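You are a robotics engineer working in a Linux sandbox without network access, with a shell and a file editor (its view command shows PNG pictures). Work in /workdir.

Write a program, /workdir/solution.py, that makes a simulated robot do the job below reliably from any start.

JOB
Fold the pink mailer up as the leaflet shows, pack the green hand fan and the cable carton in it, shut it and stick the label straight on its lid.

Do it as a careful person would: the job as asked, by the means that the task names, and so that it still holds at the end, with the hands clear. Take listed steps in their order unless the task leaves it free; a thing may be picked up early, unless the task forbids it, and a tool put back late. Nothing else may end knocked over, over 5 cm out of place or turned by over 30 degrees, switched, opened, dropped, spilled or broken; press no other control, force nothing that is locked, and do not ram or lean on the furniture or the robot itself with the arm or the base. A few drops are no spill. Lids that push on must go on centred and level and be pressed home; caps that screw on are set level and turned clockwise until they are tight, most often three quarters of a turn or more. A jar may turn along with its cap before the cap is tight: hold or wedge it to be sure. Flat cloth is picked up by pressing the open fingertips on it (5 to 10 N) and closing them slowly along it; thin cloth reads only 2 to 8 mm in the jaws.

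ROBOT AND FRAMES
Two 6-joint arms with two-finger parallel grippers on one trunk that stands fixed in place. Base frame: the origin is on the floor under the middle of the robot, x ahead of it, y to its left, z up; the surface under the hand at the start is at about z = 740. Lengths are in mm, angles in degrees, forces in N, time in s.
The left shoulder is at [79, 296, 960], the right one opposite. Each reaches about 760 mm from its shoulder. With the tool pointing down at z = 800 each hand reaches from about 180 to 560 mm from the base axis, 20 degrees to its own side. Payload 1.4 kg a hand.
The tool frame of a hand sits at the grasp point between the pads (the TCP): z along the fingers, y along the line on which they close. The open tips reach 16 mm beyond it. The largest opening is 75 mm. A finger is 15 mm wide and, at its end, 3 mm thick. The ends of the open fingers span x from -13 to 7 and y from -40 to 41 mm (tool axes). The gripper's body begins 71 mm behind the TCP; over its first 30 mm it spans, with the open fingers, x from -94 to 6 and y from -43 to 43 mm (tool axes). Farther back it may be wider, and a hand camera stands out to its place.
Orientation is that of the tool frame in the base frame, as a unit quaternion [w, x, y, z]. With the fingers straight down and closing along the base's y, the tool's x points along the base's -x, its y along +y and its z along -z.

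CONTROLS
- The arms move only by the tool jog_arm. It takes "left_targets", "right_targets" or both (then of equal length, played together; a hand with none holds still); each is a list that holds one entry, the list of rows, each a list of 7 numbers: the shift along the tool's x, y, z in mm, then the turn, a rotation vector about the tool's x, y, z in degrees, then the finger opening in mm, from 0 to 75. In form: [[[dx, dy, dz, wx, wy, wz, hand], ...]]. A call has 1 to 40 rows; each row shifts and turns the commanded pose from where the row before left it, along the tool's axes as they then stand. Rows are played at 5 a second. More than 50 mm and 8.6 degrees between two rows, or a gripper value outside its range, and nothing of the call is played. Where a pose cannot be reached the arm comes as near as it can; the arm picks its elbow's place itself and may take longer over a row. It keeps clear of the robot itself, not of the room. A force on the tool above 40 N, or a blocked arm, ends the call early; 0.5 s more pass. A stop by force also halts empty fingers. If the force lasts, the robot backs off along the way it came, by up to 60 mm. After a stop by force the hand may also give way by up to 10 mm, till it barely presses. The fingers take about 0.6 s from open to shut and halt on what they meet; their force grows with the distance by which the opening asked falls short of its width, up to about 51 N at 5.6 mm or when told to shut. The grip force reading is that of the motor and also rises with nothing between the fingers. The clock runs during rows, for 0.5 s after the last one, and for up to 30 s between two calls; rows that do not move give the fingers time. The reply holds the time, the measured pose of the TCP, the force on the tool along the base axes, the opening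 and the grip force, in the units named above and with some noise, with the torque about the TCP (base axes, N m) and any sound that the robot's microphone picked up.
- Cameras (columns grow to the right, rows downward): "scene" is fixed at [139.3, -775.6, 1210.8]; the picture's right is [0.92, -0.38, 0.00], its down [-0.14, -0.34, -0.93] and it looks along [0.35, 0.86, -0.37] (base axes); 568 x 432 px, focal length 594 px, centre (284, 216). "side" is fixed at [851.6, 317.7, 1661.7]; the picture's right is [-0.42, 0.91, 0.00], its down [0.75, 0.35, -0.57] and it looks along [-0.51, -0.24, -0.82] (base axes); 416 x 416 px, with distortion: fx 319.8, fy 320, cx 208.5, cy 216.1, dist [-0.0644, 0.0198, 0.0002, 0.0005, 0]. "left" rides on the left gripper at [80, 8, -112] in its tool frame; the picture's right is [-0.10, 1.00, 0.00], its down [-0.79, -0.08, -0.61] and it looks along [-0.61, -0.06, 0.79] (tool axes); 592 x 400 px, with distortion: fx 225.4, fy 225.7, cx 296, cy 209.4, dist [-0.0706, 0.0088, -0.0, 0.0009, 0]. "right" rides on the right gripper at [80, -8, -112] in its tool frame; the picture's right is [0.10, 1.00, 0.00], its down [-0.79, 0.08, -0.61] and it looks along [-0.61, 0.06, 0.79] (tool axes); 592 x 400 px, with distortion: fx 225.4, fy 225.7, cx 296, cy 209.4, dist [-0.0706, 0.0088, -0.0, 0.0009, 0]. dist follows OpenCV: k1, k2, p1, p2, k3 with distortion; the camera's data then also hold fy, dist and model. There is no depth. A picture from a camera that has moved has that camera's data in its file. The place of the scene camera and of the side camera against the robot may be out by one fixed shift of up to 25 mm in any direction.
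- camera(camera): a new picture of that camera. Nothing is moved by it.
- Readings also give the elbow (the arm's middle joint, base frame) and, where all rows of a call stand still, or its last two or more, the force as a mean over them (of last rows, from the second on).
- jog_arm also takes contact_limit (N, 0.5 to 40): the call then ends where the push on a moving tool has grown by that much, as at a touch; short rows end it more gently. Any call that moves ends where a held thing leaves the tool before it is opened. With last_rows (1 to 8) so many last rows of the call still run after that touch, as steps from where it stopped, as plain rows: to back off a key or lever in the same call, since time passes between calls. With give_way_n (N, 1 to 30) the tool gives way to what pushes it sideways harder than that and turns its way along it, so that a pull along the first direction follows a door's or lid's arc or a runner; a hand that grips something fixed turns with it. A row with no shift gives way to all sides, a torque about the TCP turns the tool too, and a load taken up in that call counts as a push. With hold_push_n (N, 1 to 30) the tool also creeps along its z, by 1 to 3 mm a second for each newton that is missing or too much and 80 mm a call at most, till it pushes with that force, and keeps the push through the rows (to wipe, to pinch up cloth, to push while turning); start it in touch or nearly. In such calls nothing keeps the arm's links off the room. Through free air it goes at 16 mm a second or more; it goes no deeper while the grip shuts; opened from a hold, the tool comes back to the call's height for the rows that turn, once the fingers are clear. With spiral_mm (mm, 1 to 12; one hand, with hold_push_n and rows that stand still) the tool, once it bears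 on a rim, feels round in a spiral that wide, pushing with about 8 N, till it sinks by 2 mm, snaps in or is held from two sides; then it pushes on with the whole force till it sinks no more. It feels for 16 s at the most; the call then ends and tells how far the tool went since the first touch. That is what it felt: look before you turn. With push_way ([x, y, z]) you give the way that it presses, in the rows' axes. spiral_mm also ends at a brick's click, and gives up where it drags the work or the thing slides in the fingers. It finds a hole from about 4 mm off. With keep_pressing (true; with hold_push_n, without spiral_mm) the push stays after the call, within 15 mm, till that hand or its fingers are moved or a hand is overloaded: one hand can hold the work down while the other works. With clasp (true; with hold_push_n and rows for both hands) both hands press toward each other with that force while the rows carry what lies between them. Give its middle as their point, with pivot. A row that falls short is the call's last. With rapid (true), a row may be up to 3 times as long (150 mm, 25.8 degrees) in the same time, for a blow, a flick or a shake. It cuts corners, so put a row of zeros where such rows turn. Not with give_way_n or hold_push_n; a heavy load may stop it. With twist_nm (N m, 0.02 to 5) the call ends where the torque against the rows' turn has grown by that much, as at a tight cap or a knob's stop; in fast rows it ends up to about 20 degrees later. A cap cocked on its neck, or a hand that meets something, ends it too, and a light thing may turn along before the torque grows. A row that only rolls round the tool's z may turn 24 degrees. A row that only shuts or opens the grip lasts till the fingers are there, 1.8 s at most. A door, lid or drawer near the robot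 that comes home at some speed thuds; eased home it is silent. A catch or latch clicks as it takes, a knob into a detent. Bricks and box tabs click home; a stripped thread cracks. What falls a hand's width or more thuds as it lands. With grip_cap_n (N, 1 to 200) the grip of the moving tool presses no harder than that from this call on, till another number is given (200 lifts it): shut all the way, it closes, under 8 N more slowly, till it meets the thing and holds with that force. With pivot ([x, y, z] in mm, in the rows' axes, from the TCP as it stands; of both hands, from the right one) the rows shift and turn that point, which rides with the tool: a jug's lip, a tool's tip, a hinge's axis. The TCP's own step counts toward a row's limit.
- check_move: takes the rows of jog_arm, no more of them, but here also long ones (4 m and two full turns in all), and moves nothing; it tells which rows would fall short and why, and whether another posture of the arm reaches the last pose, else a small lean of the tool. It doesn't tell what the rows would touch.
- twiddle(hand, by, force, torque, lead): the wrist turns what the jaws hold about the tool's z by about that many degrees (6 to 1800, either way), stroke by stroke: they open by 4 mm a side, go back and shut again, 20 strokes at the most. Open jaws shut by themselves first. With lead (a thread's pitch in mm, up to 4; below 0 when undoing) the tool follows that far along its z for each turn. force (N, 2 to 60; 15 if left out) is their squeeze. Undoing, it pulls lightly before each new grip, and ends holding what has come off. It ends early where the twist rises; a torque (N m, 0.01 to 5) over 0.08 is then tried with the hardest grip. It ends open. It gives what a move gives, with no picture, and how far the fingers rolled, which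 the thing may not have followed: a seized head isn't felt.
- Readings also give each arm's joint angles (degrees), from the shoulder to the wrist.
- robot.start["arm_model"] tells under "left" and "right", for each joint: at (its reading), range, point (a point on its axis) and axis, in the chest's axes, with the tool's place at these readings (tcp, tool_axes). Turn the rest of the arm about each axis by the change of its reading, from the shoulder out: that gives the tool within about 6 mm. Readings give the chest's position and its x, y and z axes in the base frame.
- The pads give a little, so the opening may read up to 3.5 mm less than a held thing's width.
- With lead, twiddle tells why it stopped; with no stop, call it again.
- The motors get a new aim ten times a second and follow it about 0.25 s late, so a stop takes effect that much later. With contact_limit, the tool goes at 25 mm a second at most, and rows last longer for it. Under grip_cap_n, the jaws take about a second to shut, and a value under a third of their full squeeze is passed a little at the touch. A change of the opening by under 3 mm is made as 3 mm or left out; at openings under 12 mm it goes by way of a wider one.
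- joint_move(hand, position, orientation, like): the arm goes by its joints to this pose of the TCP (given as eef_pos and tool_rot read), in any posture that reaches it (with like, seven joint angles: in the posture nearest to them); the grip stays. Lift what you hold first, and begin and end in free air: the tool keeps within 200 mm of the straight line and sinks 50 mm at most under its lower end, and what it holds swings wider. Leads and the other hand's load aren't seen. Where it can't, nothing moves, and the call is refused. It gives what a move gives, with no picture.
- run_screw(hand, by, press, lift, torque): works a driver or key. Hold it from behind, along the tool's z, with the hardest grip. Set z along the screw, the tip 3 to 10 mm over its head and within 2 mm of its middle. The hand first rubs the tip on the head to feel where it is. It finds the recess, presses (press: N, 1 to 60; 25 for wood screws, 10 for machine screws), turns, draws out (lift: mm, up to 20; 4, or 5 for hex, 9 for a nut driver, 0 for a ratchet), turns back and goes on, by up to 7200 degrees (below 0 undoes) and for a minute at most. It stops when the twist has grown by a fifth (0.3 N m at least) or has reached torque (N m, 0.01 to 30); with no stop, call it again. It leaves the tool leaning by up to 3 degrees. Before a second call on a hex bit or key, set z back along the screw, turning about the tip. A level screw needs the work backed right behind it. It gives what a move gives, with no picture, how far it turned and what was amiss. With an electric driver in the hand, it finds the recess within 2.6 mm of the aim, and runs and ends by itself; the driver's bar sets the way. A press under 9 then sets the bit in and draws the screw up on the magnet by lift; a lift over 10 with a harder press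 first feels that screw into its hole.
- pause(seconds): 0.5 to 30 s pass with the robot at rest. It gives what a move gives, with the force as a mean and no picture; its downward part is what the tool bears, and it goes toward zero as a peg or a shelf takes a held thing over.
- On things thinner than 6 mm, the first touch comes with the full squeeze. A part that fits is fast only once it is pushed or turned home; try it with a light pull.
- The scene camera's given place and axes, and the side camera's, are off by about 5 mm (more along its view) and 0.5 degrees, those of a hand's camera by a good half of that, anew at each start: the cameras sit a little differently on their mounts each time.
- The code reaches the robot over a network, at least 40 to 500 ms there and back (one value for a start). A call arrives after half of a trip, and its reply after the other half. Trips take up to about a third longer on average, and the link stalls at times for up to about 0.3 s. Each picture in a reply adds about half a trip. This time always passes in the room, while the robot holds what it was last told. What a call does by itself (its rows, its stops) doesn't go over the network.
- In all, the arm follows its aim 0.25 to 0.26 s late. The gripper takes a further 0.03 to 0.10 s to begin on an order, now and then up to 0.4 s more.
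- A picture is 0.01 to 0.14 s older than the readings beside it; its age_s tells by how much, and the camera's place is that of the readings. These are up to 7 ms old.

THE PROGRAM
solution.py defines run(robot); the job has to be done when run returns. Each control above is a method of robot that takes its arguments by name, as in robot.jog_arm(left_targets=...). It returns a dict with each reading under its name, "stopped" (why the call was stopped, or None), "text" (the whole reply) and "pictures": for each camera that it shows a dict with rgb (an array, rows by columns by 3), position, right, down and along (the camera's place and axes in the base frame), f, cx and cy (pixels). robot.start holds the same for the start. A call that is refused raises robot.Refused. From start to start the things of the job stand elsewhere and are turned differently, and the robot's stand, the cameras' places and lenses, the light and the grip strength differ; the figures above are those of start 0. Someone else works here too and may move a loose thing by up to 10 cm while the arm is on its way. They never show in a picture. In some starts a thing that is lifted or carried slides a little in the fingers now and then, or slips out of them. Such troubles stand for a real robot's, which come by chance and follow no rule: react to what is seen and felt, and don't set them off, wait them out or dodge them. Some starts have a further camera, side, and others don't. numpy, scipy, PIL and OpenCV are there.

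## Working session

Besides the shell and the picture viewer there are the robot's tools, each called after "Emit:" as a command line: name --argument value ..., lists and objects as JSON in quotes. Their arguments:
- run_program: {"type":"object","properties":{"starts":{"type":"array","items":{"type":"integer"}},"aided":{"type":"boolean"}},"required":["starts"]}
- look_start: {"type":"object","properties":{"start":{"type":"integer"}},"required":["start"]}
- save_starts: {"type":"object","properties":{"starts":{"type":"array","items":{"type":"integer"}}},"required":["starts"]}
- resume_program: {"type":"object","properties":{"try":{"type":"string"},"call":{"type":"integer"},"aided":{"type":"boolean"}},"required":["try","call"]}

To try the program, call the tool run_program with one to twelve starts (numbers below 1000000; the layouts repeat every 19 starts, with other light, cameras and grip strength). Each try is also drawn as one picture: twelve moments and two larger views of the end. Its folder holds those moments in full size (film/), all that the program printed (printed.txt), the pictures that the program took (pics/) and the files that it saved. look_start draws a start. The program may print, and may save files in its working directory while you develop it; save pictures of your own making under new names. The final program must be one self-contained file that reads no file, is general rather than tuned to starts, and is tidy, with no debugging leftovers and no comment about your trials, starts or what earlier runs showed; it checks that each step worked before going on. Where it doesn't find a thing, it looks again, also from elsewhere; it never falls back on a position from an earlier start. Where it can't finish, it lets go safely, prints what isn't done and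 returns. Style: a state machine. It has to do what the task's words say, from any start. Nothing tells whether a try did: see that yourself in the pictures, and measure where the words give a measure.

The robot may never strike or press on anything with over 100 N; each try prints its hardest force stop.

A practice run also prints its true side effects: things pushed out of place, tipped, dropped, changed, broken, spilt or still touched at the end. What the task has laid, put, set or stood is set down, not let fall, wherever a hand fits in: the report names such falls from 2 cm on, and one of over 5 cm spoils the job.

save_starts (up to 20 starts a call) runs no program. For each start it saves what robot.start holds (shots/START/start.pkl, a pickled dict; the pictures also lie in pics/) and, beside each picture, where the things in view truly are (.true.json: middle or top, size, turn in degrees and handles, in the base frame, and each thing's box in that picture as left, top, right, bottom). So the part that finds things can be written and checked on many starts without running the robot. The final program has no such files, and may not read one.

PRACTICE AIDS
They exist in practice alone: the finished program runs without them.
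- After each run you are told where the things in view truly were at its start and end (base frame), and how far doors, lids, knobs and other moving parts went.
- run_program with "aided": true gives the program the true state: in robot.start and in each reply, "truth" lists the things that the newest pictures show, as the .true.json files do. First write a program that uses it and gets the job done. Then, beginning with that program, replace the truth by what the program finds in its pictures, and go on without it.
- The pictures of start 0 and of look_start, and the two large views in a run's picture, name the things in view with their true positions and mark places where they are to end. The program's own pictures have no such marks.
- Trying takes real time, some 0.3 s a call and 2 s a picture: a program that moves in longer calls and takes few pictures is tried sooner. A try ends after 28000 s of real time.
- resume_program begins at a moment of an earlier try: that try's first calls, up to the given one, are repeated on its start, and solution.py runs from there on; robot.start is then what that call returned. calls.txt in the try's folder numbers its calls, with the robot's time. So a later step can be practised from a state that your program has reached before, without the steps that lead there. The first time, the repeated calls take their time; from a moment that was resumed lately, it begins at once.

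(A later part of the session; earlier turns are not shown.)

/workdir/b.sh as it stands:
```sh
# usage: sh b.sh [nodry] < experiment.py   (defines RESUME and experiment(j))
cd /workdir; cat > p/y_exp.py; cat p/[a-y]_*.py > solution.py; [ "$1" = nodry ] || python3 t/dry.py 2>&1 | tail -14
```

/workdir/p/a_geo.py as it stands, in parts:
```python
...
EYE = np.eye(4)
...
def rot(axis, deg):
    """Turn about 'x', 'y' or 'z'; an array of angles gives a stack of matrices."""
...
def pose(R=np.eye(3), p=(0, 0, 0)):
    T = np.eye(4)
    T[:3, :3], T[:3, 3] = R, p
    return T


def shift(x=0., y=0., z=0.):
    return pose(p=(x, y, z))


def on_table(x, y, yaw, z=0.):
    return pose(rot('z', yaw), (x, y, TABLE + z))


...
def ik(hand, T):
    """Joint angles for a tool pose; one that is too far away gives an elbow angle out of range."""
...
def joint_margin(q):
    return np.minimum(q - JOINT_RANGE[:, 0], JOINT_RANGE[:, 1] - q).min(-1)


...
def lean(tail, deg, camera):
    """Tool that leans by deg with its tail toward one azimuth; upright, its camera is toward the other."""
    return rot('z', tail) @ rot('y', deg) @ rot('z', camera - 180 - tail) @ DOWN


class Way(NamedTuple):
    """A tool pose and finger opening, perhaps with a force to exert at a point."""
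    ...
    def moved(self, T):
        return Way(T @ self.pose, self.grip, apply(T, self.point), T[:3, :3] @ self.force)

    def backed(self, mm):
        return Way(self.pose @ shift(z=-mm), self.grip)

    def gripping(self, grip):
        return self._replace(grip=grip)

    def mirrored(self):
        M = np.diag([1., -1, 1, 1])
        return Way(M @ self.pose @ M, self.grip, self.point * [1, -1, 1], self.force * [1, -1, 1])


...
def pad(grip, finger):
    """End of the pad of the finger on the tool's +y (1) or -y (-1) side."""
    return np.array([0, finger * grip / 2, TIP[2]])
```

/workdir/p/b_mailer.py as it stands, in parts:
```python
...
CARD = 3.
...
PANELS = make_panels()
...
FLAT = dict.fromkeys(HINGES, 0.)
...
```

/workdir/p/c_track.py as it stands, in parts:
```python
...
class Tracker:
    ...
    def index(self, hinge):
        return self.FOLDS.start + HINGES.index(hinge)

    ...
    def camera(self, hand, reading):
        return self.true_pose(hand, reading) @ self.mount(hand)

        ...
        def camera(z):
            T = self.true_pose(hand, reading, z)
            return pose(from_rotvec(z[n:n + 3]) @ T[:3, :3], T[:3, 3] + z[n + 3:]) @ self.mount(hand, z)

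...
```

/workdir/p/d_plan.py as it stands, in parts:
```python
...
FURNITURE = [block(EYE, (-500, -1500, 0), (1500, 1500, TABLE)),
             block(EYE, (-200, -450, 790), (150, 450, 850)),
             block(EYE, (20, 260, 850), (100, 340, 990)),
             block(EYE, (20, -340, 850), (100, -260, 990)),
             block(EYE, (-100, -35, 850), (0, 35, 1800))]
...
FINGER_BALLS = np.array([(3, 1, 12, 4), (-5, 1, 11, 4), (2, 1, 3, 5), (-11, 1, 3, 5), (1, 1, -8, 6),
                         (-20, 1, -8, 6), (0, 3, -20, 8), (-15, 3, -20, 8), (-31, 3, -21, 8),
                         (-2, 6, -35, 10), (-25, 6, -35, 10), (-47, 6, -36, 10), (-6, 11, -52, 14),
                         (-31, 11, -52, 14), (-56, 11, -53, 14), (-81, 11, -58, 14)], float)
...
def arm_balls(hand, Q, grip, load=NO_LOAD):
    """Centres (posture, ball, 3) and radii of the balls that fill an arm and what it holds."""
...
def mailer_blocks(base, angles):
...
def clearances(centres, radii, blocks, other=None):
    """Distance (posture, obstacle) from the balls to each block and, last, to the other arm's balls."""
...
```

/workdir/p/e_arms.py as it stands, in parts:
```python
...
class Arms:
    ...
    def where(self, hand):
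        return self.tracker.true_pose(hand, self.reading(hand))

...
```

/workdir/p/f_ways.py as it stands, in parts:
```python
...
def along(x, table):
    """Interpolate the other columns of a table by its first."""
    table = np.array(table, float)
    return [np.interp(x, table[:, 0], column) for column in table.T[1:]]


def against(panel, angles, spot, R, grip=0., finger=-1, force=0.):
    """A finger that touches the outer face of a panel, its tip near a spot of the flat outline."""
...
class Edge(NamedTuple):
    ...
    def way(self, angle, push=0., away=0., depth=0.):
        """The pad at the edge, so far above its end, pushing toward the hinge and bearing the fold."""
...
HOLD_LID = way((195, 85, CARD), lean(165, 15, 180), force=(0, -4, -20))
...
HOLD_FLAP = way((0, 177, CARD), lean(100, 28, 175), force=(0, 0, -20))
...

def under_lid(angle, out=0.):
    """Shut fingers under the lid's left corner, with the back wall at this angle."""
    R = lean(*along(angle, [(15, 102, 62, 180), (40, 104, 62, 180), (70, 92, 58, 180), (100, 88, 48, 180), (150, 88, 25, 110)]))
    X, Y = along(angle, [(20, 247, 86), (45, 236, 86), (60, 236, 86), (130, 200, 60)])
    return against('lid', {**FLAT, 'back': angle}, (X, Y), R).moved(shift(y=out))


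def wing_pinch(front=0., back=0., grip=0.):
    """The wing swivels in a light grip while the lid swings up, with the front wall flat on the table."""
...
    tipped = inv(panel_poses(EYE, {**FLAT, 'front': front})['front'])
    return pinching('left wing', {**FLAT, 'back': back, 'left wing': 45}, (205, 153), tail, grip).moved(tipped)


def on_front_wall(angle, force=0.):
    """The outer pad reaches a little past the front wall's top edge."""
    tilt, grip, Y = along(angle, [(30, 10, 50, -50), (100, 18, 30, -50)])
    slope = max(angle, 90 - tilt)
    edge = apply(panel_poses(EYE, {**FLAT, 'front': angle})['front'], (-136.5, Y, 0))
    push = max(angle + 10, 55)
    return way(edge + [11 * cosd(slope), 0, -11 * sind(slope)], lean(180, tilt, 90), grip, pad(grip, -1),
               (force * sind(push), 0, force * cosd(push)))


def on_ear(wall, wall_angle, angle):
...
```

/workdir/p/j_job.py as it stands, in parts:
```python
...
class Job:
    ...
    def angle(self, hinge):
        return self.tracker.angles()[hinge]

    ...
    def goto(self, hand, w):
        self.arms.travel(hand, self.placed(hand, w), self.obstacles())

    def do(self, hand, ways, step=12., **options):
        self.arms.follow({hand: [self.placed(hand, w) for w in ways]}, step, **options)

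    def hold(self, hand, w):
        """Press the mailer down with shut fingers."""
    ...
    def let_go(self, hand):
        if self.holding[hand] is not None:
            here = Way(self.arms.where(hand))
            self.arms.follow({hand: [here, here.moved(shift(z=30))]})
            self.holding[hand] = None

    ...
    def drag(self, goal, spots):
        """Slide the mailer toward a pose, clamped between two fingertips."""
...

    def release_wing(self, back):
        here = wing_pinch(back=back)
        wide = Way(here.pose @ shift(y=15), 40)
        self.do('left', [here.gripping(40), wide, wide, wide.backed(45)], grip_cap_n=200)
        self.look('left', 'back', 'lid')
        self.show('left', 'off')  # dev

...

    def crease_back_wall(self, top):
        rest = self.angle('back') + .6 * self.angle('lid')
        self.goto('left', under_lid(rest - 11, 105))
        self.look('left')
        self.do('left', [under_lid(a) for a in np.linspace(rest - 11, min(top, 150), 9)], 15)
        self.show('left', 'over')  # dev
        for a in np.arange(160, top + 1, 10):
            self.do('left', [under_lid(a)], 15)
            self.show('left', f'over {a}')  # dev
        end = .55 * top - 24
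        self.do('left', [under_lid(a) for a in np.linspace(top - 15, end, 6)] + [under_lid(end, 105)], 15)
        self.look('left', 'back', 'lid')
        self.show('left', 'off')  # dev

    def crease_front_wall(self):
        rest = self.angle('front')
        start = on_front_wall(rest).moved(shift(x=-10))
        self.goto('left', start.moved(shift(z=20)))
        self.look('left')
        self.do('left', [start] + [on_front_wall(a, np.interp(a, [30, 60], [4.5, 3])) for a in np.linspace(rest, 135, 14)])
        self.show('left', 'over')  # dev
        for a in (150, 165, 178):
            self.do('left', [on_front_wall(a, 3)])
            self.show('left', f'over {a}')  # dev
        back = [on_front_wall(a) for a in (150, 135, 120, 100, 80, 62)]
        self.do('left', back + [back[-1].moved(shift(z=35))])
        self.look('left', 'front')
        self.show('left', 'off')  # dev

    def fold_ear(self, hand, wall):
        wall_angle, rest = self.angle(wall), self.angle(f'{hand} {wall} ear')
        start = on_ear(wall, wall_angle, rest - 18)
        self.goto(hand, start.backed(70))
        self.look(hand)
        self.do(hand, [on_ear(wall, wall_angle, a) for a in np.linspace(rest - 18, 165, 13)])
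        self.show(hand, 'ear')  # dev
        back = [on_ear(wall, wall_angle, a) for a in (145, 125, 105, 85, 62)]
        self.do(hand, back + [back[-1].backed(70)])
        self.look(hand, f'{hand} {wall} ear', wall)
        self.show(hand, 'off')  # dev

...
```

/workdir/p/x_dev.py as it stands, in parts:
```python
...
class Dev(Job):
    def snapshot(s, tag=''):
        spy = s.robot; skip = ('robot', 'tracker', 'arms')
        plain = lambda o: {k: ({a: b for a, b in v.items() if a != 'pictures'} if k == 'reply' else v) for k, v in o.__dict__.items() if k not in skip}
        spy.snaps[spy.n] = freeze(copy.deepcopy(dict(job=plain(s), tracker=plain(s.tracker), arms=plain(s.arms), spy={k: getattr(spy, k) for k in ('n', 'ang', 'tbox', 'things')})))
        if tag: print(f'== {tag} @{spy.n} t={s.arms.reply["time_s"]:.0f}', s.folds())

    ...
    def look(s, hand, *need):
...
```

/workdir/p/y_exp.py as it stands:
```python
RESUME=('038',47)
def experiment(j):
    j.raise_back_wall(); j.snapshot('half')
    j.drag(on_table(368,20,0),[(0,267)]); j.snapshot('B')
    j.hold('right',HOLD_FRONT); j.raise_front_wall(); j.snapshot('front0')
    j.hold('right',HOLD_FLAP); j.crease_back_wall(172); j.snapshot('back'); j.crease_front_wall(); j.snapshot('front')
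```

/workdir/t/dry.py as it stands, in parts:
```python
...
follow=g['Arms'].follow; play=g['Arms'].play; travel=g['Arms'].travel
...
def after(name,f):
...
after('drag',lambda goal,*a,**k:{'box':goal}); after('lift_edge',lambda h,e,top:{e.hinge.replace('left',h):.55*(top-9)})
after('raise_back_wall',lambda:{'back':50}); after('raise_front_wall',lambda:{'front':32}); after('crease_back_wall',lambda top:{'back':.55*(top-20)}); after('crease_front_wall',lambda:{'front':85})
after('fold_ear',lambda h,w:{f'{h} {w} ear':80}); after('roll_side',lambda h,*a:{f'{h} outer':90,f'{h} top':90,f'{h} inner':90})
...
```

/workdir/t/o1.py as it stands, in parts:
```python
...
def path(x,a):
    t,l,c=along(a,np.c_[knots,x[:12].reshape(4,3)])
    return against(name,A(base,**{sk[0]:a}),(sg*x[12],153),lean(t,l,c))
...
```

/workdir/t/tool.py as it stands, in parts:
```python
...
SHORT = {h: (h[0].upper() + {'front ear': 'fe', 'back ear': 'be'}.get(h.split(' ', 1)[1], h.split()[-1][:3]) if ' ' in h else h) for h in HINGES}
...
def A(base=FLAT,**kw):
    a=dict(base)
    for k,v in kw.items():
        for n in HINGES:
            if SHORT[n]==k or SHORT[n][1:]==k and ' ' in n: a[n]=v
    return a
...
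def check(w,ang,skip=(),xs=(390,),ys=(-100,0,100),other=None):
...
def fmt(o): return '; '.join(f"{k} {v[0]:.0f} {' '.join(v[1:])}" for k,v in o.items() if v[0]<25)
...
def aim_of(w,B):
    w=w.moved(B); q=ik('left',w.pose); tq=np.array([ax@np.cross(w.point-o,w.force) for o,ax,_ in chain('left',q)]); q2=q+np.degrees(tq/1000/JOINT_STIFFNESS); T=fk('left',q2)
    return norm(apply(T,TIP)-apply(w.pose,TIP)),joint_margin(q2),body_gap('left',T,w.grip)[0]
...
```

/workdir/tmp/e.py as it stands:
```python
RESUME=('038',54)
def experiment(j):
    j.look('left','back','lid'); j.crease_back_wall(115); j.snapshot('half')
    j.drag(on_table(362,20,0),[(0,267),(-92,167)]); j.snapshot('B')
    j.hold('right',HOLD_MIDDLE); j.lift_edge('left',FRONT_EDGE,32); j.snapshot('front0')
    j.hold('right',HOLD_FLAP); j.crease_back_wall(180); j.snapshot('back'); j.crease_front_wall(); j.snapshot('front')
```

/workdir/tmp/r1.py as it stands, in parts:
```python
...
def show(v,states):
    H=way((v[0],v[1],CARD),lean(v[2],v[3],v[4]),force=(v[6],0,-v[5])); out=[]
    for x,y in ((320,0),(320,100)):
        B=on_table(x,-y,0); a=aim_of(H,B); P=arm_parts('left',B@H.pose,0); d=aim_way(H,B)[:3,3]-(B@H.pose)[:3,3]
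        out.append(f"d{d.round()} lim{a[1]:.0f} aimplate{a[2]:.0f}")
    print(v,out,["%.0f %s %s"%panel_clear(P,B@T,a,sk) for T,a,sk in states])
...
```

```bash
cd /workdir; python3 - <<'E'
f='p/f_ways.py'; s=open(f).read()
s=s.replace("HOLD_FRONT = way((-90, 50, CARD), lean(180, 17, 90), force=(0, 0, -15))","HOLD_FRONT = way((-85, 40, CARD), lean(180, 4, 90), force=(.5, 0, -14))\nHOLD_BASE = way((-15, 30, CARD), lean(150, 12, 110), force=(0, 0, -20))")
s=s.replace("    tail = np.interp(front + back, [0, 20, 40, 60, 80, 100], [97, 95, 85, 72, 57, 46])","    tail = np.interp(.7 * front + back, [0, 40, 60, 80], [97, 95, 85, 70])")
open(f,'w').write(s)
f='p/j_job.py'; s=open(f).read()
a=s.index('    def release_wing'); b=s.index('    def crease_back_wall')
s=s[:a]+'''    def raise_wall(self, wall, top):
        """Take the wing between the pads and swing the lid up about the front wall's fold or the back wall's."""
        pinch = wing_pinch()
        low = lambda Y, z: way((205, Y, z), pinch.pose[:3, :3], 40, pad(40, 1))
        self.goto('left', low(186, 25))
        self.look('left')
        self.do('left', [low(180, 3), low(140, 3), low(128, 20)], 10)
        self.do('left', [Way(pinch.pose @ shift(y=1.5 - grip / 2), grip) for grip in (30, 20, 10)] + [pinch] * 8, grip_cap_n=9)
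        self.show('left', 'pinch')  # dev
        self.do('left', [wing_pinch(**{wall: a}) for a in np.linspace(0, top / 2, 4)])
        self.show('left', 'raised')  # dev
        self.do('left', [wing_pinch(**{wall: a}) for a in np.linspace(top / 2, top, 4)])
        self.show('left', 'raised')  # dev
        back = [wing_pinch(**{wall: a}) for a in np.linspace(top, .4 * top, 5)]
        self.do('left', back)
        wide = Way(back[-1].pose @ shift(y=15), 40)
        self.do('left', [back[-1].gripping(40), wide, wide, wide.backed(45)], grip_cap_n=200)
        self.show('left', 'open')  # dev
        self.let_go('right')
        self.look('left', wall, 'lid')
        self.show('left', 'off')  # dev

'''+s[b:]
s=s.replace('''        self.show('left', 'open')  # dev
        self.let_go('right')
''','''        self.show('left', 'open')  # dev
        if wall == 'front':
            self.arms.follow({'left': [Way(shift(y=45) @ self.arms.where('left'), 40)]})
            self.let_go('right')
''')
s=s.replace('''        self.do('left', [under_lid(a) for a in np.linspace(rest - 11, min(top, 150), 9)], 15)
        self.show('left', 'over')  # dev
        for a in np.arange(160, top + 1, 10):
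            self.do('left', [under_lid(a)], 15)
            self.show('left', f'over {a}')  # dev
''','''        self.do('left', [under_lid(a) for a in np.linspace(rest - 11, top - 10, 9)], 15)
        self.robot.camera(camera='scene'); self.show('left', 'over')  # dev
        self.do('left', [under_lid(top)], 15)
        self.robot.camera(camera='scene'); self.show('left', 'over')  # dev
''')
s=s.replace('''        for a in (150, 165, 178):
            self.do('left', [on_front_wall(a, 3)])
            self.show('left', f'over {a}')  # dev''','''        for a, f in ((145, 3), (155, 5), (165, 7)):
            self.do('left', [on_front_wall(a, f)])
            self.robot.camera(camera='scene'); self.show('left', f'over {a}')  # dev''')
open(f,'w').write(s)
f='t/dry.py'; s=open(f).read()
s=s.replace("after('raise_back_wall',lambda:{'back':50}); after('raise_front_wall',lambda:{'front':32})","after('raise_wall',lambda w,t:{w:.4*t})")
open(f,'w').write(s)
E
sh b.sh <<'E'
RESUME=('038',44)
def experiment(j):
    j.hold('right',HOLD_FRONT); j.raise_wall('front',68); j.snapshot('front0')
    j.hold('right',HOLD_BASE); j.raise_wall('back',80); j.snapshot('back0')
    j.hold('right',HOLD_FLAP); j.crease_back_wall(150); j.snapshot('back')
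    j.drag(on_table(368,20,0),[(0,267)]); j.snapshot('B')
    j.hold('right',HOLD_FLAP); j.crease_front_wall(); j.snapshot('front')
E
```

```text
ease [[51, 48]]
lag [array([0., 0.]), array([0., 0.])]  box[328, 9, 742, -1, 0]
dry done, t=112
```

Emit:
resume_program --try "runs/038_start2" --call 44 --aided true

```text
start 2: the program ran to its end; ended at 222 s after 63 calls; force stops 0; side effects: mb right side is still touched; picture: runs/045_start2/film.png
truly, at the start (base frame, mm): pink mailer middle [318.0, -10.0, 741.0], turned -92.0 degrees; green hand fan middle [248.0, 391.0, 761.0], turned -166.0 degrees; pink mailer inside top [322.0, -10.0, 743.0], turned -92.0 degrees; cable carton middle [532.0, 304.0, 749.0], turned -173.0 degrees; label middle [503.0, -377.0, 815.0], turned -97.0 degrees; pink mailer left inner wall middle [325.0, 222.0, 741.0], turned to 0.0 degrees (shut 90.0, open 0.0); pink mailer left wall top middle [324.0, 182.0, 741.0], turned to 0.0 degrees (shut 90.0, open 0.0); pink mailer left outer wall middle [322.0, 141.0, 741.0], turned to 0.0 degrees (shut 90.0, open 0.0); pink mailer left back ear middle [420.0, 125.0, 741.0], turned to 0.0 degrees (shut 90.0, open 0.0); pink mailer right front ear middle [216.0, -144.0, 741.0], turned to -0.0 degrees (shut 90.0, open 0.0); pink mailer right outer wall middle [313.0, -160.0, 741.0], turned to -0.0 degrees (shut 90.0, open 0.0); pink mailer left front ear middle [224.0, 131.0, 741.0], turned to -0.0 degrees (shut 90.0, open 0.0); pink mailer front wall middle [219.0, -7.0, 741.0], turned to 0.0 degrees (shut 90.0, open 0.0); pink mailer right wall top middle [312.0, -201.0, 741.0], turned to 0.0 degrees (shut 90.0, open 0.0); pink mailer right back ear middle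 [412.0, -150.0, 741.0], turned to 0.0 degrees (shut 90.0, open 0.0); pink mailer right inner wall middle [311.0, -242.0, 741.0], turned to 0.0 degrees (shut 90.0, open 0.0)
truly, at the end (base frame, mm): pink mailer middle [376.0, 16.0, 741.0], turned -91.0 degrees; green hand fan middle [248.0, 391.0, 761.0], turned -166.0 degrees; pink mailer inside top [380.0, 16.0, 743.0], turned -91.0 degrees; cable carton middle [532.0, 304.0, 749.0], turned -173.0 degrees; label middle [503.0, -377.0, 815.0], turned -97.0 degrees; pink mailer right wall top middle [373.0, -176.0, 741.0], turned to 0.8 degrees (shut 90.0, open 0.0); pink mailer right outer wall middle [374.0, -135.0, 741.0], turned to -0.1 degrees (shut 90.0, open 0.0); pink mailer right inner wall middle [373.0, -216.0, 742.0], turned to 0.1 degrees (shut 90.0, open 0.0); pink mailer front wall middle [309.0, 16.0, 778.0], turned to 81.5 degrees (shut 90.0, open 0.0); pink mailer right front ear middle [306.0, -121.0, 777.0], turned to -2.7 degrees (shut 90.0, open 0.0); pink mailer right back ear middle [450.0, -123.0, 775.0], turned to -1.2 degrees (shut 90.0, open 0.0); pink mailer right lid wing middle [486.0, -116.0, 867.0], turned to 0.1 degrees (shut 90.0, open 0.0); pink mailer back wall middle [451.0, 15.0, 776.0], turned to 67.9 degrees (shut 90.0, open 0.0); pink mailer lid middle [487.0, 15.0, 867.0], turned to 0.7 degrees (shut 90.0, open 0.0); pink mailer left front ear middle [309.0, 154.0, 777.0], turned to -2.7 degrees (shut 90.0, open 0.0); pink mailer left outer wall middle [377.0, 167.0, 742.0], turned to 0.0 degrees (shut 90.0, open 0.0)
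truly, parts that move: pink mailer left inner wall turns from 90 (shut) to 0 (open) degrees: 0 at the start, 0 to 0.1 on the way, 0 at the end; pink mailer left wall top turns from 90 (shut) to 0 (open) degrees: 0 at the start, -0.1 to 0 on the way, -0 at the end; pink mailer left outer wall turns from 90 (shut) to 0 (open) degrees: 0 at the start, 0 to 0.8 on the way, 0 at the end; pink mailer left back ear turns from 90 (shut) to 0 (open) degrees: 0 at the start, -1.2 to 0 on the way, -1.2 at the end; pink mailer right front ear turns from 90 (shut) to 0 (open) degrees: -0 at the start, -12.4 to 0.5 on the way, -2.7 at the end; pink mailer right outer wall turns from 90 (shut) to 0 (open) degrees: -0 at the start, -0.1 to 1.5 on the way, -0.1 at the end; pink mailer left front ear turns from 90 (shut) to 0 (open) degrees: -0 at the start, -12.4 to -0 on the way, -2.7 at the end; pink mailer front wall turns from 90 (shut) to 0 (open) degrees: 0 at the start, 0 to 142.9 on the way, 81.5 at the end
box[292, 11, 797, 0, 65]
#55 open l[151 169 158] e[-1  0 -5] F[ 1  0 -1] w40 front=11 Lwin=23 box[327, 10, 753, 0, 11]
#60 off l[156 211 158] e[-1  0  1] F[0 0 0] w40 front=22 Lwin=22 box[327, 10, 742, 0, 0]
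== front0 @60 t=120 front=22 Lwin=22 box[327, 10, 742, 0, 0]
#62 hold r[-22 -29   1] e[34 42 35] F[-1 -1 19] w0  box[327, 10, 741, 0, 0]
#66 pinch l[206 127  26] e[0 1 0] F[0 0 0] w2 front=22 Lwin=45 box[327, 10, 741, 0, 0]
#67 raised l[157 129 107] e[ 0  2 -7] F[ 5 -1 -2] w3 front=22 back=34 lid=6 Lwin=45 box[326, 11, 741, 0, 0]
#68 raised l[ 63 131 141] e[2 3 0] F[0 0 0] w3 front=22 back=74 lid=5 Lwin=44 box[326, 11, 741, 1, 0]
#70 open l[158 170 114] e[ 1  1 -1] F[ 1 -1 -1] w40 front=22 back=29 Lwin=23 box[326, 11, 741, 1, 0]
#71 off l[164 164 114] e[ 1  1 -1] F[ 1 -1 -1] w40 front=22 back=29 Lwin=23 box[326, 11, 741, 1, 0]
== back0 @71 t=147 front=22 back=29 Lwin=23 box[326, 11, 741, 1, 0]
#74 hold r[   0 -179    1] e[32 32 29] F[ 4  0 20] w0  box[325, 1, 741, 2, 0]
#79 over l[-34  57  99] e[ 6 -3  3] F[4 0 0] w0 front=23? back=134 lid=6 Lwin=22 box[325, 1, 741, 2, 0]
#81 over l[-43  54  85] e[12 -6  9] F[ 4 -2  3] w0 front=23 back=138 lid=12 Lwin=22 Rbe=-4 box[325, 1, 741, 2, 0]
#83 off l[166 192 141] e[-2  1 -1] F[-2 -2  0] w0 front=23 back=72 Lwin=22 box[325, 1, 741, 2, 0]
== back @83 t=179 front=23 back=72 Lwin=22 box[325, 1, 741, 2, 0]
ease [[45, 51]]
lag [array([6.8, 8.3]), array([13.2,  0.4])]  box[364, 12, 741, -1, 0]
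lag [array([-1.4,  3.9]), array([ 0.9, -3.5])]  box[374, 16, 741, 0, 0]
#94 drag l[  6 277  32] e[-2  0 -4] F[ 1  1 -2] w0  box[374, 16, 741, 0, 0]
== B @94 t=196 front=23? back=72? Lwin=22 box[374, 16, 741, 0, 0]
#96 hold r[  -2 -179    0] e[36 34 35] F[ 1  0 20] w0  box[374, 16, 741, 0, 0]
#99 over l[ -8 -50  54] e[-10  -2   6] F[-3  1  3] w30 front=128 back=68 Lwin=22? box[375, 16, 741, -1, 0]
#101 over 145 l[ -2 -50  49] e[-9 -3 11] F[-2  0  4] w30 front=136 back=68 Lwin=22? box[375, 16, 741, -1, 0]
#103 over 155 l[  1 -50  45] e[-7 -7 23] F[-5  3  8] w30 front=139 back=68 Lfe=-6 Lwin=22? Rfe=-6 box[376, 16, 741, -1, 0]
#105 over 165 l[  2 -51  41] e[ -1 -13  38] F[-5 -1 14] w30 front=143 back=68 Lfe=-12 Lwin=22? Rfe=-12 box[376, 16, 741, -1, 0]
#107 off l[-75 -48  93] e[ 0  2 -3] F[0 2 1] w41 front=82 back=68 Lfe=-3 Lwin=22? Rfe=-3 box[376, 16, 741, -1, 0]
== front @107 t=222 front=82 back=68 Lfe=-3 Lwin=22? Rfe=-3 box[376, 16, 741, -1, 0]
== end @107 t=222 front=82 back=68 Lfe=-3 Lwin=22? Rfe=-3 box[376, 16, 741, -1, 0]
```

```bash
cd /workdir/t; python3 lg.py 045 "*range(81,100)" txt | cut -c1-130; python3 lg.py 045 "78,80,100,104,107" pic 3 .75
```

```text
81 camera 170.7 l[-43.  54.  85.] r[  -4. -169.    1.] front=23 back=138 lid=12 Lwin=22 Rbe=-4 [325.0, 1.0, 741.0, 2.0, 0] [317.3 
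82 jog_arm 178.8 l[165. 192. 141.] r[  -4. -169.    2.] front=23 back=72 Lwin=22 [325.0, 1.0, 741.0, 2.0, 0] [317.3   4.3   2.1]
83 camera 178.8 l[165. 192. 141.] r[  -4. -169.    2.] front=23 back=72 Lwin=22 [325.0, 1.0, 741.0, 2.0, 0] [317.3   4.3   2.1]
84 jog_arm 181.8 l[  5. 284.  29.] r[  -4. -169.    2.] [325.0, 1.0, 741.0, 2.0, 0] [317.3   4.4   2.1]
85 camera 181.8 l[  5. 284.  29.] r[  -4. -169.    2.] [325.0, 1.0, 741.0, 2.0, 0] [317.3   4.4   2.1]
86 jog_arm 184.8 l[  4. 284.  29.] r[  -7. -168.   30.] [325.0, 1.0, 741.0, 2.0, 0] [316.9   3.9   2. ]
87 jog_arm 187.3 l[  4. 284.  29.] r[   5. -283.   28.] Lwin=22 [325.0, 1.0, 741.0, 2.0, 0] [316.9   3.9   2. ]
88 camera 187.3 l[  4. 284.  29.] r[   5. -283.   28.] Lwin=22 [325.0, 1.0, 741.0, 2.0, 0] [316.9   3.9   2. ]
89 jog_arm 190.1 l[  5. 267.   2.] r[   7. -270.    1.] Lwin=22 [325.0, -1.0, 741.0, 2.0, 0] [317.    3.9   2.1]
90 jog_arm 192.3 l[ 59. 278.   1.] r[  33. -258.    1.] Lwin=22 [364.0, 12.0, 741.0, -1.0, 0] [317.    3.9   2.1]
91 jog_arm 193.8 l[ 67. 282.   1.] r[  45. -255.    1.] [374.0, 16.0, 741.0, 0.0, 0] [317.    3.9   2.1]
92 jog_arm 195.6 l[ 66. 290.  32.] r[  41. -262.   32.] Lwin=22 [374.0, 16.0, 741.0, 0.0, 0] [317.    3.9   2.1]
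93 camera 195.6 l[ 66. 290.  32.] r[  41. -262.   32.] Lwin=22 [374.0, 16.0, 741.0, 0.0, 0] [317.    3.9   2.1]
94 camera 195.6 l[  6. 277.  32.] r[   4. -276.   32.] Lwin=22 [374.0, 16.0, 741.0, 0.0, 0] [365.5  19.3  -0.3]
95 jog_arm 198.8 l[  6. 278.  32.] r[  -2. -179.   27.] [374.0, 16.0, 741.0, 0.0, 0] [365.7  19.2  -0.2]
96 jog_arm 201.6 l[  6. 278.  32.] r[  -2. -179.   -0.] [374.0, 16.0, 741.0, 0.0, 0] [365.7  19.2  -0.2]
97 jog_arm 207.3 l[-119.  -47.   45.] r[  -1. -179.    0.] front=23 back=68 [374.0, 16.0, 741.0, 0.0, 0] [365.7  19.2  -0.2]
98 camera 207.3 l[-119.  -47.   45.] r[  -1. -179.    0.] front=23 back=68 [374.0, 16.0, 741.0, 0.0, 0] [365.7  19.2  -0.2]
99 jog_arm 212.3 l[ -8. -50.  54.] r[  -2. -179.    0.] front=128 back=68 [375.0, 16.0, 741.0, -1.0, 0] [366.1  18.9  -0.2]
```

View /workdir/tmp/a.png

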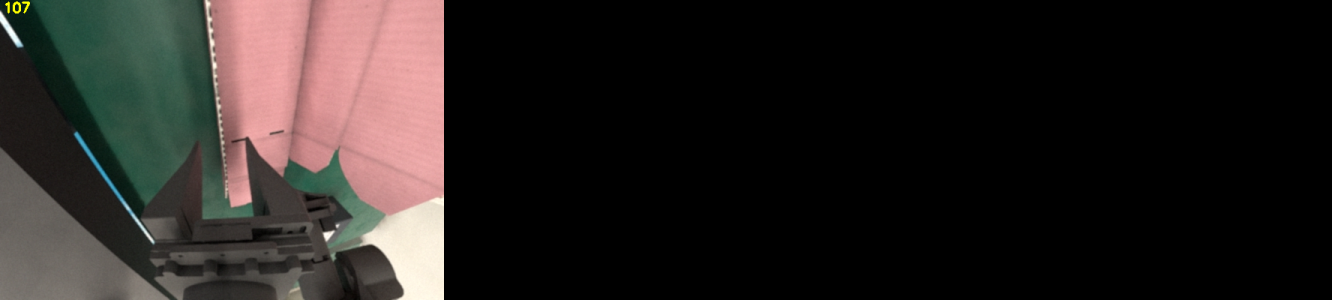

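```bash
cd /workdir
sh b.sh nodry <<'E'
RESUME=('045',107)
def experiment(j):
    r=j.robot
    def rep(tag):
        r.camera(camera='scene'); print(tag,'t=%.0f'%r.log[-1]['r']['time_s'],'front %.1f back %.1f'%(r.ang['front'],r.ang['back']),'front' in r.seen)
    for s in (3,10,30): r.pause(seconds=s); rep('rest')
    for a,f,hold in ((140,3,20),(165,7,0),(165,7,20),(175,12,2)):
        start=on_front_wall(62); j.do('left',[start.moved(shift(z=35)),start]+[on_front_wall(b,3) for b in (80,100,120,135)]+[on_front_wall(a,f)])
        if hold: r.pause(seconds=hold)
        rep(f'over {a} {f} {hold}'); print('  ',r.ang['left front ear'],j.arms.reply['left_ft_force'])
        back=[on_front_wall(b) for b in (135,120,100,80,62)]; j.do('left',back+[back[-1].moved(shift(z=35))]); rep('  off'); r.pause(seconds=30); rep('  later')
E
```

```text
(no output)
```

Emit:
resume_program --try "runs/045_start2" --call 107 --aided true

```text
start 2: the program crashed; ended at 226 s after 2 calls; force stops 0; side effects: mb right side is still touched; picture: runs/046_start2/film.png
truly, at the start (base frame, mm): pink mailer middle [318.0, -10.0, 741.0], turned -92.0 degrees; green hand fan middle [248.0, 391.0, 761.0], turned -166.0 degrees; pink mailer inside top [322.0, -10.0, 743.0], turned -92.0 degrees; cable carton middle [532.0, 304.0, 749.0], turned -173.0 degrees; label middle [503.0, -377.0, 815.0], turned -97.0 degrees; pink mailer left inner wall middle [325.0, 222.0, 741.0], turned to 0.0 degrees (shut 90.0, open 0.0); pink mailer left wall top middle [324.0, 182.0, 741.0], turned to 0.0 degrees (shut 90.0, open 0.0); pink mailer left outer wall middle [322.0, 141.0, 741.0], turned to 0.0 degrees (shut 90.0, open 0.0); pink mailer left back ear middle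 [420.0, 125.0, 741.0], turned to 0.0 degrees (shut 90.0, open 0.0); pink mailer right front ear middle [216.0, -144.0, 741.0], turned to -0.0 degrees (shut 90.0, open 0.0); pink mailer right outer wall middle [313.0, -160.0, 741.0], turned to -0.0 degrees (shut 90.0, open 0.0); pink mailer left front ear middle [224.0, 131.0, 741.0], turned to -0.0 degrees (shut 90.0, open 0.0); pink mailer front wall middle [219.0, -7.0, 741.0], turned to 0.0 degrees (shut 90.0, open 0.0); pink mailer right wall top middle [312.0, -201.0, 741.0], turned to 0.0 degrees (shut 90.0, open 0.0); pink mailer right back ear middle [412.0, -150.0, 741.0], turned to 0.0 degrees (shut 90.0, open 0.0); pink mailer right inner wall middle [311.0, -242.0, 741.0], turned to 0.0 degrees (shut 90.0, open 0.0)
truly, at the end (base frame, mm): pink mailer middle [376.0, 16.0, 741.0], turned -91.0 degrees; green hand fan middle [248.0, 391.0, 761.0], turned -166.0 degrees; pink mailer inside top [380.0, 16.0, 743.0], turned -91.0 degrees; cable carton middle [532.0, 304.0, 749.0], turned -173.0 degrees; label middle [503.0, -377.0, 815.0], turned -97.0 degrees; pink mailer right wall top middle [373.0, -176.0, 741.0], turned to 0.8 degrees (shut 90.0, open 0.0); pink mailer right outer wall middle [374.0, -135.0, 741.0], turned to -0.1 degrees (shut 90.0, open 0.0); pink mailer right inner wall middle [373.0, -216.0, 742.0], turned to 0.1 degrees (shut 90.0, open 0.0); pink mailer front wall middle [309.0, 16.0, 778.0], turned to 81.5 degrees (shut 90.0, open 0.0); pink mailer right front ear middle [306.0, -121.0, 777.0], turned to -2.7 degrees (shut 90.0, open 0.0); pink mailer right back ear middle [450.0, -123.0, 775.0], turned to -1.2 degrees (shut 90.0, open 0.0); pink mailer right lid wing middle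 [486.0, -116.0, 867.0], turned to 0.1 degrees (shut 90.0, open 0.0); pink mailer back wall middle [451.0, 15.0, 776.0], turned to 67.9 degrees (shut 90.0, open 0.0); pink mailer lid middle [487.0, 15.0, 867.0], turned to 0.7 degrees (shut 90.0, open 0.0); pink mailer left front ear middle [309.0, 154.0, 777.0], turned to -2.7 degrees (shut 90.0, open 0.0); pink mailer left outer wall middle [377.0, 167.0, 742.0], turned to 0.0 degrees (shut 90.0, open 0.0)
truly, parts that move: pink mailer left inner wall turns from 90 (shut) to 0 (open) degrees: 0 at the start, 0 to 0.1 on the way, 0 at the end; pink mailer left wall top turns from 90 (shut) to 0 (open) degrees: 0 at the start, -0.1 to 0 on the way, -0 at the end; pink mailer left outer wall turns from 90 (shut) to 0 (open) degrees: 0 at the start, 0 to 0.8 on the way, 0 at the end; pink mailer left back ear turns from 90 (shut) to 0 (open) degrees: 0 at the start, -1.2 to 0 on the way, -1.2 at the end; pink mailer right front ear turns from 90 (shut) to 0 (open) degrees: -0 at the start, -12.4 to 0.5 on the way, -2.7 at the end; pink mailer right outer wall turns from 90 (shut) to 0 (open) degrees: -0 at the start, -0.1 to 1.5 on the way, -0.1 at the end; pink mailer left front ear turns from 90 (shut) to 0 (open) degrees: -0 at the start, -12.4 to -0 on the way, -2.7 at the end; pink mailer front wall turns from 90 (shut) to 0 (open) degrees: 0 at the start, 0 to 142.9 on the way, 81.5 at the end
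== end @109 t=222 front=82 back=68 Lfe=-3? Lwin=22 Rfe=-3 box[376, 16, 741, -1, 0]
Traceback (most recent call last):
  File "solution.py", line 1140, in run
    try: experiment(j)
         ~~~~~~~~~~^^^
  File "solution.py", line 1150, in experiment
    for s in (3,10,30): r.pause(seconds=s); rep('rest')
                                            ~~~^^^^^^^^
  File "solution.py", line 1149, in rep
    r.camera(camera='scene'); print(tag,'t=%.0f'%r.log[-1]['r']['time_s'],'front %.1f back %.1f'%(r.ang['front'],r.ang['back']),'front' in r.seen)
                                                 ~~~~~~~~~~~~~~^^^^^^^^^^
KeyError: 'time_s'
```

```bash
cd /workdir; sed -i "s/'t=%.0f'%r.log\[-1\]\['r'\]\['time_s'\],//" p/y_exp.py; cp p/y_exp.py tmp/e.py; sh b.sh nodry < tmp/e.py
```

```text
(no output)
```

Emit:
resume_program --try "runs/045_start2" --call 107 --aided true

```text
start 2: the program ran to its end; ended at 476 s after 33 calls; force stops 0; side effects: mb right side is still touched; picture: runs/047_start2/film.png
truly, at the start (base frame, mm): pink mailer middle [318.0, -10.0, 741.0], turned -92.0 degrees; green hand fan middle [248.0, 391.0, 761.0], turned -166.0 degrees; pink mailer inside top [322.0, -10.0, 743.0], turned -92.0 degrees; cable carton middle [532.0, 304.0, 749.0], turned -173.0 degrees; label middle [503.0, -377.0, 815.0], turned -97.0 degrees; pink mailer left inner wall middle [325.0, 222.0, 741.0], turned to 0.0 degrees (shut 90.0, open 0.0); pink mailer left wall top middle [324.0, 182.0, 741.0], turned to 0.0 degrees (shut 90.0, open 0.0); pink mailer left outer wall middle [322.0, 141.0, 741.0], turned to 0.0 degrees (shut 90.0, open 0.0); pink mailer left back ear middle [420.0, 125.0, 741.0], turned to 0.0 degrees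 (shut 90.0, open 0.0); pink mailer right front ear middle [216.0, -144.0, 741.0], turned to -0.0 degrees (shut 90.0, open 0.0); pink mailer right outer wall middle [313.0, -160.0, 741.0], turned to -0.0 degrees (shut 90.0, open 0.0); pink mailer left front ear middle [224.0, 131.0, 741.0], turned to -0.0 degrees (shut 90.0, open 0.0); pink mailer front wall middle [219.0, -7.0, 741.0], turned to 0.0 degrees (shut 90.0, open 0.0); pink mailer right wall top middle [312.0, -201.0, 741.0], turned to 0.0 degrees (shut 90.0, open 0.0); pink mailer right back ear middle [412.0, -150.0, 741.0], turned to 0.0 degrees (shut 90.0, open 0.0); pink mailer right inner wall middle [311.0, -242.0, 741.0], turned to 0.0 degrees (shut 90.0, open 0.0)
truly, at the end (base frame, mm): pink mailer middle [375.0, 16.0, 741.0], turned -91.0 degrees; green hand fan middle [248.0, 391.0, 761.0], turned -166.0 degrees; pink mailer inside top [379.0, 16.0, 743.0], turned -91.0 degrees; cable carton middle [532.0, 304.0, 749.0], turned -173.0 degrees; label middle [503.0, -377.0, 815.0], turned -97.0 degrees; pink mailer right wall top middle [373.0, -176.0, 741.0], turned to 0.9 degrees (shut 90.0, open 0.0); pink mailer right outer wall middle [373.0, -135.0, 741.0], turned to -0.1 degrees (shut 90.0, open 0.0); pink mailer right inner wall middle [372.0, -216.0, 742.0], turned to 0.1 degrees (shut 90.0, open 0.0); pink mailer front wall middle [314.0, 17.0, 779.0], turned to 89.9 degrees (shut 90.0, open 0.0); pink mailer right front ear middle [303.0, -120.0, 778.0], turned to -18.6 degrees (shut 90.0, open 0.0); pink mailer right back ear middle [449.0, -123.0, 775.0], turned to -0.9 degrees (shut 90.0, open 0.0); pink mailer right lid wing middle [486.0, -116.0, 867.0], turned to 0.1 degrees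 (shut 90.0, open 0.0); pink mailer back wall middle [451.0, 15.0, 776.0], turned to 67.8 degrees (shut 90.0, open 0.0); pink mailer lid middle [488.0, 14.0, 867.0], turned to 0.4 degrees (shut 90.0, open 0.0); pink mailer left front ear middle [307.0, 153.0, 778.0], turned to -18.6 degrees (shut 90.0, open 0.0); pink mailer left outer wall middle [378.0, 167.0, 742.0], turned to 0.0 degrees (shut 90.0, open 0.0)
truly, parts that move: pink mailer left inner wall turns from 90 (shut) to 0 (open) degrees: 0 at the start, 0 to 0 on the way, 0 at the end; pink mailer left wall top turns from 90 (shut) to 0 (open) degrees: 0 at the start, 0 to 0 on the way, 0 at the end; pink mailer left outer wall turns from 90 (shut) to 0 (open) degrees: 0 at the start, 0 to 0 on the way, 0 at the end; pink mailer left back ear turns from 90 (shut) to 0 (open) degrees: 0 at the start, -1.1 to 0 on the way, -0.9 at the end; pink mailer right front ear turns from 90 (shut) to 0 (open) degrees: -0 at the start, -37.9 to -0 on the way, -18.6 at the end; pink mailer right outer wall turns from 90 (shut) to 0 (open) degrees: -0 at the start, -0.1 to -0 on the way, -0.1 at the end; pink mailer left front ear turns from 90 (shut) to 0 (open) degrees: -0 at the start, -37.9 to -0 on the way, -18.6 at the end; pink mailer front wall turns from 90 (shut) to 0 (open) degrees: 0 at the start, 0 to 151.3 on the way, 89.9 at the end
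rest front 81.5 back 67.9 True
rest front 81.5 back 67.9 True
rest front 81.5 back 67.9 True
over 140 3 20 front 137.0 back 67.8 True
   -3.8 [-3.1, 2.1, 3.8]
  off front 81.5 back 67.8 True
  later front 81.5 back 67.8 True
over 165 7 0 front 142.2 back 67.8 True
   -10.6 [-3.8, -1.5, 12.4]
  off front 83.0 back 67.8 True
  later front 83.0 back 67.8 True
over 165 7 20 front 148.2 back 67.8 True
   -27.8 [-6.2, 2.1, 13.1]
  off front 88.4 back 67.8 True
  later front 88.4 back 67.8 True
over 175 12 2 front 151.3 back 67.8 True
   -37.9 [-4.2, 0.3, 20.5]
  off front 89.9 back 67.8 True
  later front 89.9 back 67.8 True
== end @140 t=444 front=90 back=68 Lfe=-19 Lwin=22? Rfe=-19 box[375, 16, 741, -1, 0]
```

```bash
cd /workdir
python3 - <<'E'
f='p/f_ways.py'; s=open(f).read()
a=s.index('def under_lid'); b=s.index('def wing_pinch')
s=s[:a]+'''def under_lid(angle, out=0.):
    """Shut fingers under the lid's left corner; they slide toward the back wall as it goes over."""
    R = lean(*along(angle, [(15, 102, 62, 180), (40, 104, 62, 180), (70, 92, 58, 180), (100, 88, 48, 180),
                            (135, 70, 18, 110)]))
    spot = along(angle, [(20, 247, 86), (45, 236, 86), (60, 236, 86), (115, 195, 65), (135, 150, 50)])
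    return against('lid', {**FLAT, 'back': angle}, spot, R).moved(shift(y=out))


def on_back_wall(angle, force):
    w = against('back', {**FLAT, 'back': angle}, (126, 45), lean(60, 12, 105))
    return w._replace(force=rot('y', 18) @ [0, 0, -force])


'''+s[b:]
s=s.replace("    push = max(angle + 10, 55)\n","    push = np.clip(angle + 10, 55, 160)\n")
open(f,'w').write(s)
f='p/j_job.py'; s=open(f).read()
a=s.index('    def crease_back_wall'); b=s.index('    def fold_ear')
s=s[:a]+'''    def crease_back_wall(self):
        rest = self.angle('back') + .6 * self.angle('lid')
        self.goto('left', under_lid(rest - 11, 105))
        self.look('left')
        self.do('left', [under_lid(a) for a in np.linspace(rest - 11, 135, 11)] + [on_back_wall(135, 3)], 15)
        self.show('left', 'over')  # dev
        self.do('left', [on_back_wall(148, 16)])
        self.robot.pause(seconds=6)
        self.robot.camera(camera='scene'); self.show('left', 'pressed')  # dev
        back = [under_lid(a) for a in np.linspace(135, 68, 7)]
        self.do('left', [on_back_wall(135, 3)] + back + [under_lid(68, 105)], 15)
        self.look('left', 'back', 'lid')
        self.show('left', 'off')  # dev

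    def crease_front_wall(self):
        rest = self.angle('front')
        start = on_front_wall(rest).moved(shift(x=-10))
        self.goto('left', start.moved(shift(z=20)))
        self.look('left')
        self.do('left', [start] + [on_front_wall(a, np.interp(a, [30, 60], [4.5, 3])) for a in np.linspace(rest, 135, 14)])
        self.show('left', 'over')  # dev
        self.do('left', [on_front_wall(150, 15)])
        self.robot.pause(seconds=6)
        self.robot.camera(camera='scene'); self.show('left', 'pressed')  # dev
        back = [on_front_wall(a) for a in (140, 120, 100, 80, 66)]
        self.do('left', back + [back[-1].moved(shift(z=35))])
        self.look('left', 'front')
        self.show('left', 'off')  # dev

'''+s[b:]
open(f,'w').write(s)
f='t/dry.py'; s=open(f).read()
s=s.replace("after('crease_back_wall',lambda top:{'back':.55*(top-20)})","after('crease_back_wall',lambda:{'back':85})")
open(f,'w').write(s)
E
cat > tmp/r1.py <<'E'
import sys; sys.path.insert(0,'/workdir/t')
from tool import *
for a in (68,85,100,110,120,128,135): print(a,fmt(check(under_lid(a),A(back=a,front=23,Lwin=23),('lid','back'),xs=(320,),other=HOLD_FLAP)))
for a in (135,148): print(a,fmt(check(on_back_wall(a,0),A(back=a,front=23,Lwin=23),('lid','back'),xs=(320,),other=HOLD_FLAP)),aim_of(on_back_wall(a,16),on_table(320,0,0)))
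for wall in ('back','front'):
  for a in (-35,-15,0,30,60,90,120,150,165):
    print(wall,a,fmt(check(on_ear(wall,86,a),A(back=86,front=86,Lwin=23,**{'L'+wall[0]+'e':a}),('L'+wall[0]+'e',),xs=(365,),ys=(-100,0,100),other=HOLD_FLAP)))
E
python3 tmp/r1.py
```

```text
68 card 0 f-0 Lwin
85 card 1 f+1 Lwin
100 card 4 f+1 Lwin
110 card 14 f+1 Lwin
120 
128 
135 
135  (np.float64(60.461899825802185), np.float64(38.8103201733021), np.float64(118.16305845319238))
148  (np.float64(60.341392564838586), np.float64(42.253270662403246), np.float64(107.37034852455139))
back -35 card 18 rail Lwin
back -15 card 18 rail Lwin
back 0 card 23 rail Lwin
back 30 card 22 rail Lwin
back 60 card 0 rail Lwin
back 90 lim 22 q2 y100; card 0 rail Lwin
back 120 lim 24 q2 y100; card 9 rail front
back 150 card 10 rail front
back 165 card 12 f+0 back
front -35 
front -15 card 21 f+1 front
front 0 card 20 f+1 front
front 30 card 21 f-1 front
front 60 card 22 f-1 front
front 90 card 2 yawm tuck
front 120 card 0 yawm tuck
front 150 card 12 yawm tuck
front 165 card 12 f-1 front
```

```bash
cd /workdir; cat >> t/tool.py <<'E'
import itertools
NF=2*len(FINGER_BALLS)
def scores(ways,ang,skip,xs=(365,),ys=(-100,100),other=None,cap=16,tip=0):
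    "ball-model margin of many left-hand ways (box frame)"
    names=[n for n in PANELS for _ in range(2 if n.endswith('wing') else 1)]; out=np.full(len(ways),99.)
    grips=np.array([w.grip for w in ways])
    for x in xs:
      for y in ys:
        B=on_table(x,y,0); Q=np.array([ik('left',B@w.pose) for w in ways]); out=np.minimum(out,joint_margin(Q)); bl=mailer_blocks(B,ang)
        for g in set(grips):
            m=(grips==g)&(out>-5)
            if not m.any(): continue
            C,r=arm_balls('left',Q[m],g); s=clearances(C,r,FURNITURE[1:]).min(1)-12
            low=np.ones(len(r),bool); low[[i+k for i in range(6) for k in (0,NF//2)]]=False
            s=np.minimum(s,clearances(C[:,low],r[low],FURNITURE[:1])[:,0]+3)
            s=np.minimum(s,clearances(C[:,NF:],r[NF:],bl).min(1))
            s=np.minimum(s,clearances(C[:,:NF],r[:NF],[b for b,n in zip(bl,names) if SHORT.get(n,n) not in skip]).min(1)+tip)
            if other is not None:
                o=other.mirrored().moved(B); s=np.minimum(s,clearances(C,r,[],arm_balls('right',ik('right',o.pose),o.grip))[:,0]-14)
            out[m]=np.minimum(out[m],s)
    return np.minimum(out,cap)
def best_path(keys,make,state,grid,lam=.05,keep=500,bonus=lambda k,p:0,**kw):
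    "make(key,params)->way; state(key)->(angles,skip)"
    cand=list(itertools.product(*grid)); prev=None; hist=[]
    for k in keys:
        W=[make(k,p) for p in cand]; s=scores(W,*state(k),**kw); c=(kw.get('cap',16)-s)**2/8-np.array([bonus(k,p) for p in cand]); i=np.argsort(c+np.random.rand(len(c))*1e-3)[:keep]
        quat=Rotation.from_matrix([W[j].pose[:3,:3] for j in i]).as_quat(); cost=c[i]; back=None
        if prev is not None:
            d=2*np.degrees(np.arccos(np.clip(np.abs(quat@prev[0].T),0,1))); tot=prev[1]+lam*d+lam*d*d/30; back=tot.argmin(1); cost=cost+tot.min(1)
        prev=(quat,cost); hist.append((i,back,s))
    j=prev[1].argmin(); out=[]
    for k,(i,back,s) in list(zip(keys,hist))[::-1]:
        out.append((k,*[int(v) for v in cand[i[j]]],'m%.0f'%s[i[j]])); j=back[j] if back is not None else 0
    return out[::-1]
E
cat > tmp/r1.py <<'E'
import sys; sys.path.insert(0,'/workdir/t')
from tool import *
import functools
pp=panel_poses; cache={}
def cached(base,ang):
    k=tuple(ang.values())
    if base is EYE:
        if k not in cache: cache[k]=pp(base,ang)
        return cache[k]
    return pp(base,ang)
import tool; tool.panel_poses=cached
keys=(-35,0,30,60,90,120,145,165)
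for win in (23,):
    st=lambda k:(A(back=87,front=87,Lwin=win,Lbe=k,Lfe=-8),('Lbe',))
    print(best_path(keys,lambda k,p:against('left back ear',st(k)[0],(p[3],153),lean(*p[:3])),st,[range(80,201,10),range(24,67,6),range(90,226,15),(98,112)],other=HOLD_FLAP,keep=900))
st=lambda k:(A(back=87,front=87,Lwin=23,Lbe=84,Lfe=k),('Lfe',))
print(best_path(keys,lambda k,p:against('left front ear',st(k)[0],(-p[3],153),lean(*p[:3])),st,[range(60,201,20),range(0,37,6),range(45,226,15),(106,)],other=HOLD_FLAP,keep=900))
E
time python3 tmp/r1.py
```

```text
[(-35, 130, 60, 210, 98, 'm16'), (0, 130, 60, 210, 112, 'm16'), (30, 140, 60, 210, 112, 'm16'), (60, 150, 54, 210, 98, 'm16'), (90, 180, 48, 210, 112, 'm15'), (120, 180, 48, 210, 112, 'm16'), (145, 180, 48, 210, 112, 'm16'), (165, 180, 54, 210, 112, 'm13')]
[(-35, 120, 18, 75, 106, 'm16'), (0, 120, 18, 75, 106, 'm16'), (30, 120, 18, 75, 106, 'm16'), (60, 120, 18, 75, 106, 'm16'), (90, 120, 18, 75, 106, 'm16'), (120, 120, 18, 75, 106, 'm16'), (145, 120, 18, 75, 106, 'm16'), (165, 80, 12, 75, 106, 'm10')]
real	0m13.244s
user	0m13.159s
sys	0m1.590s
```

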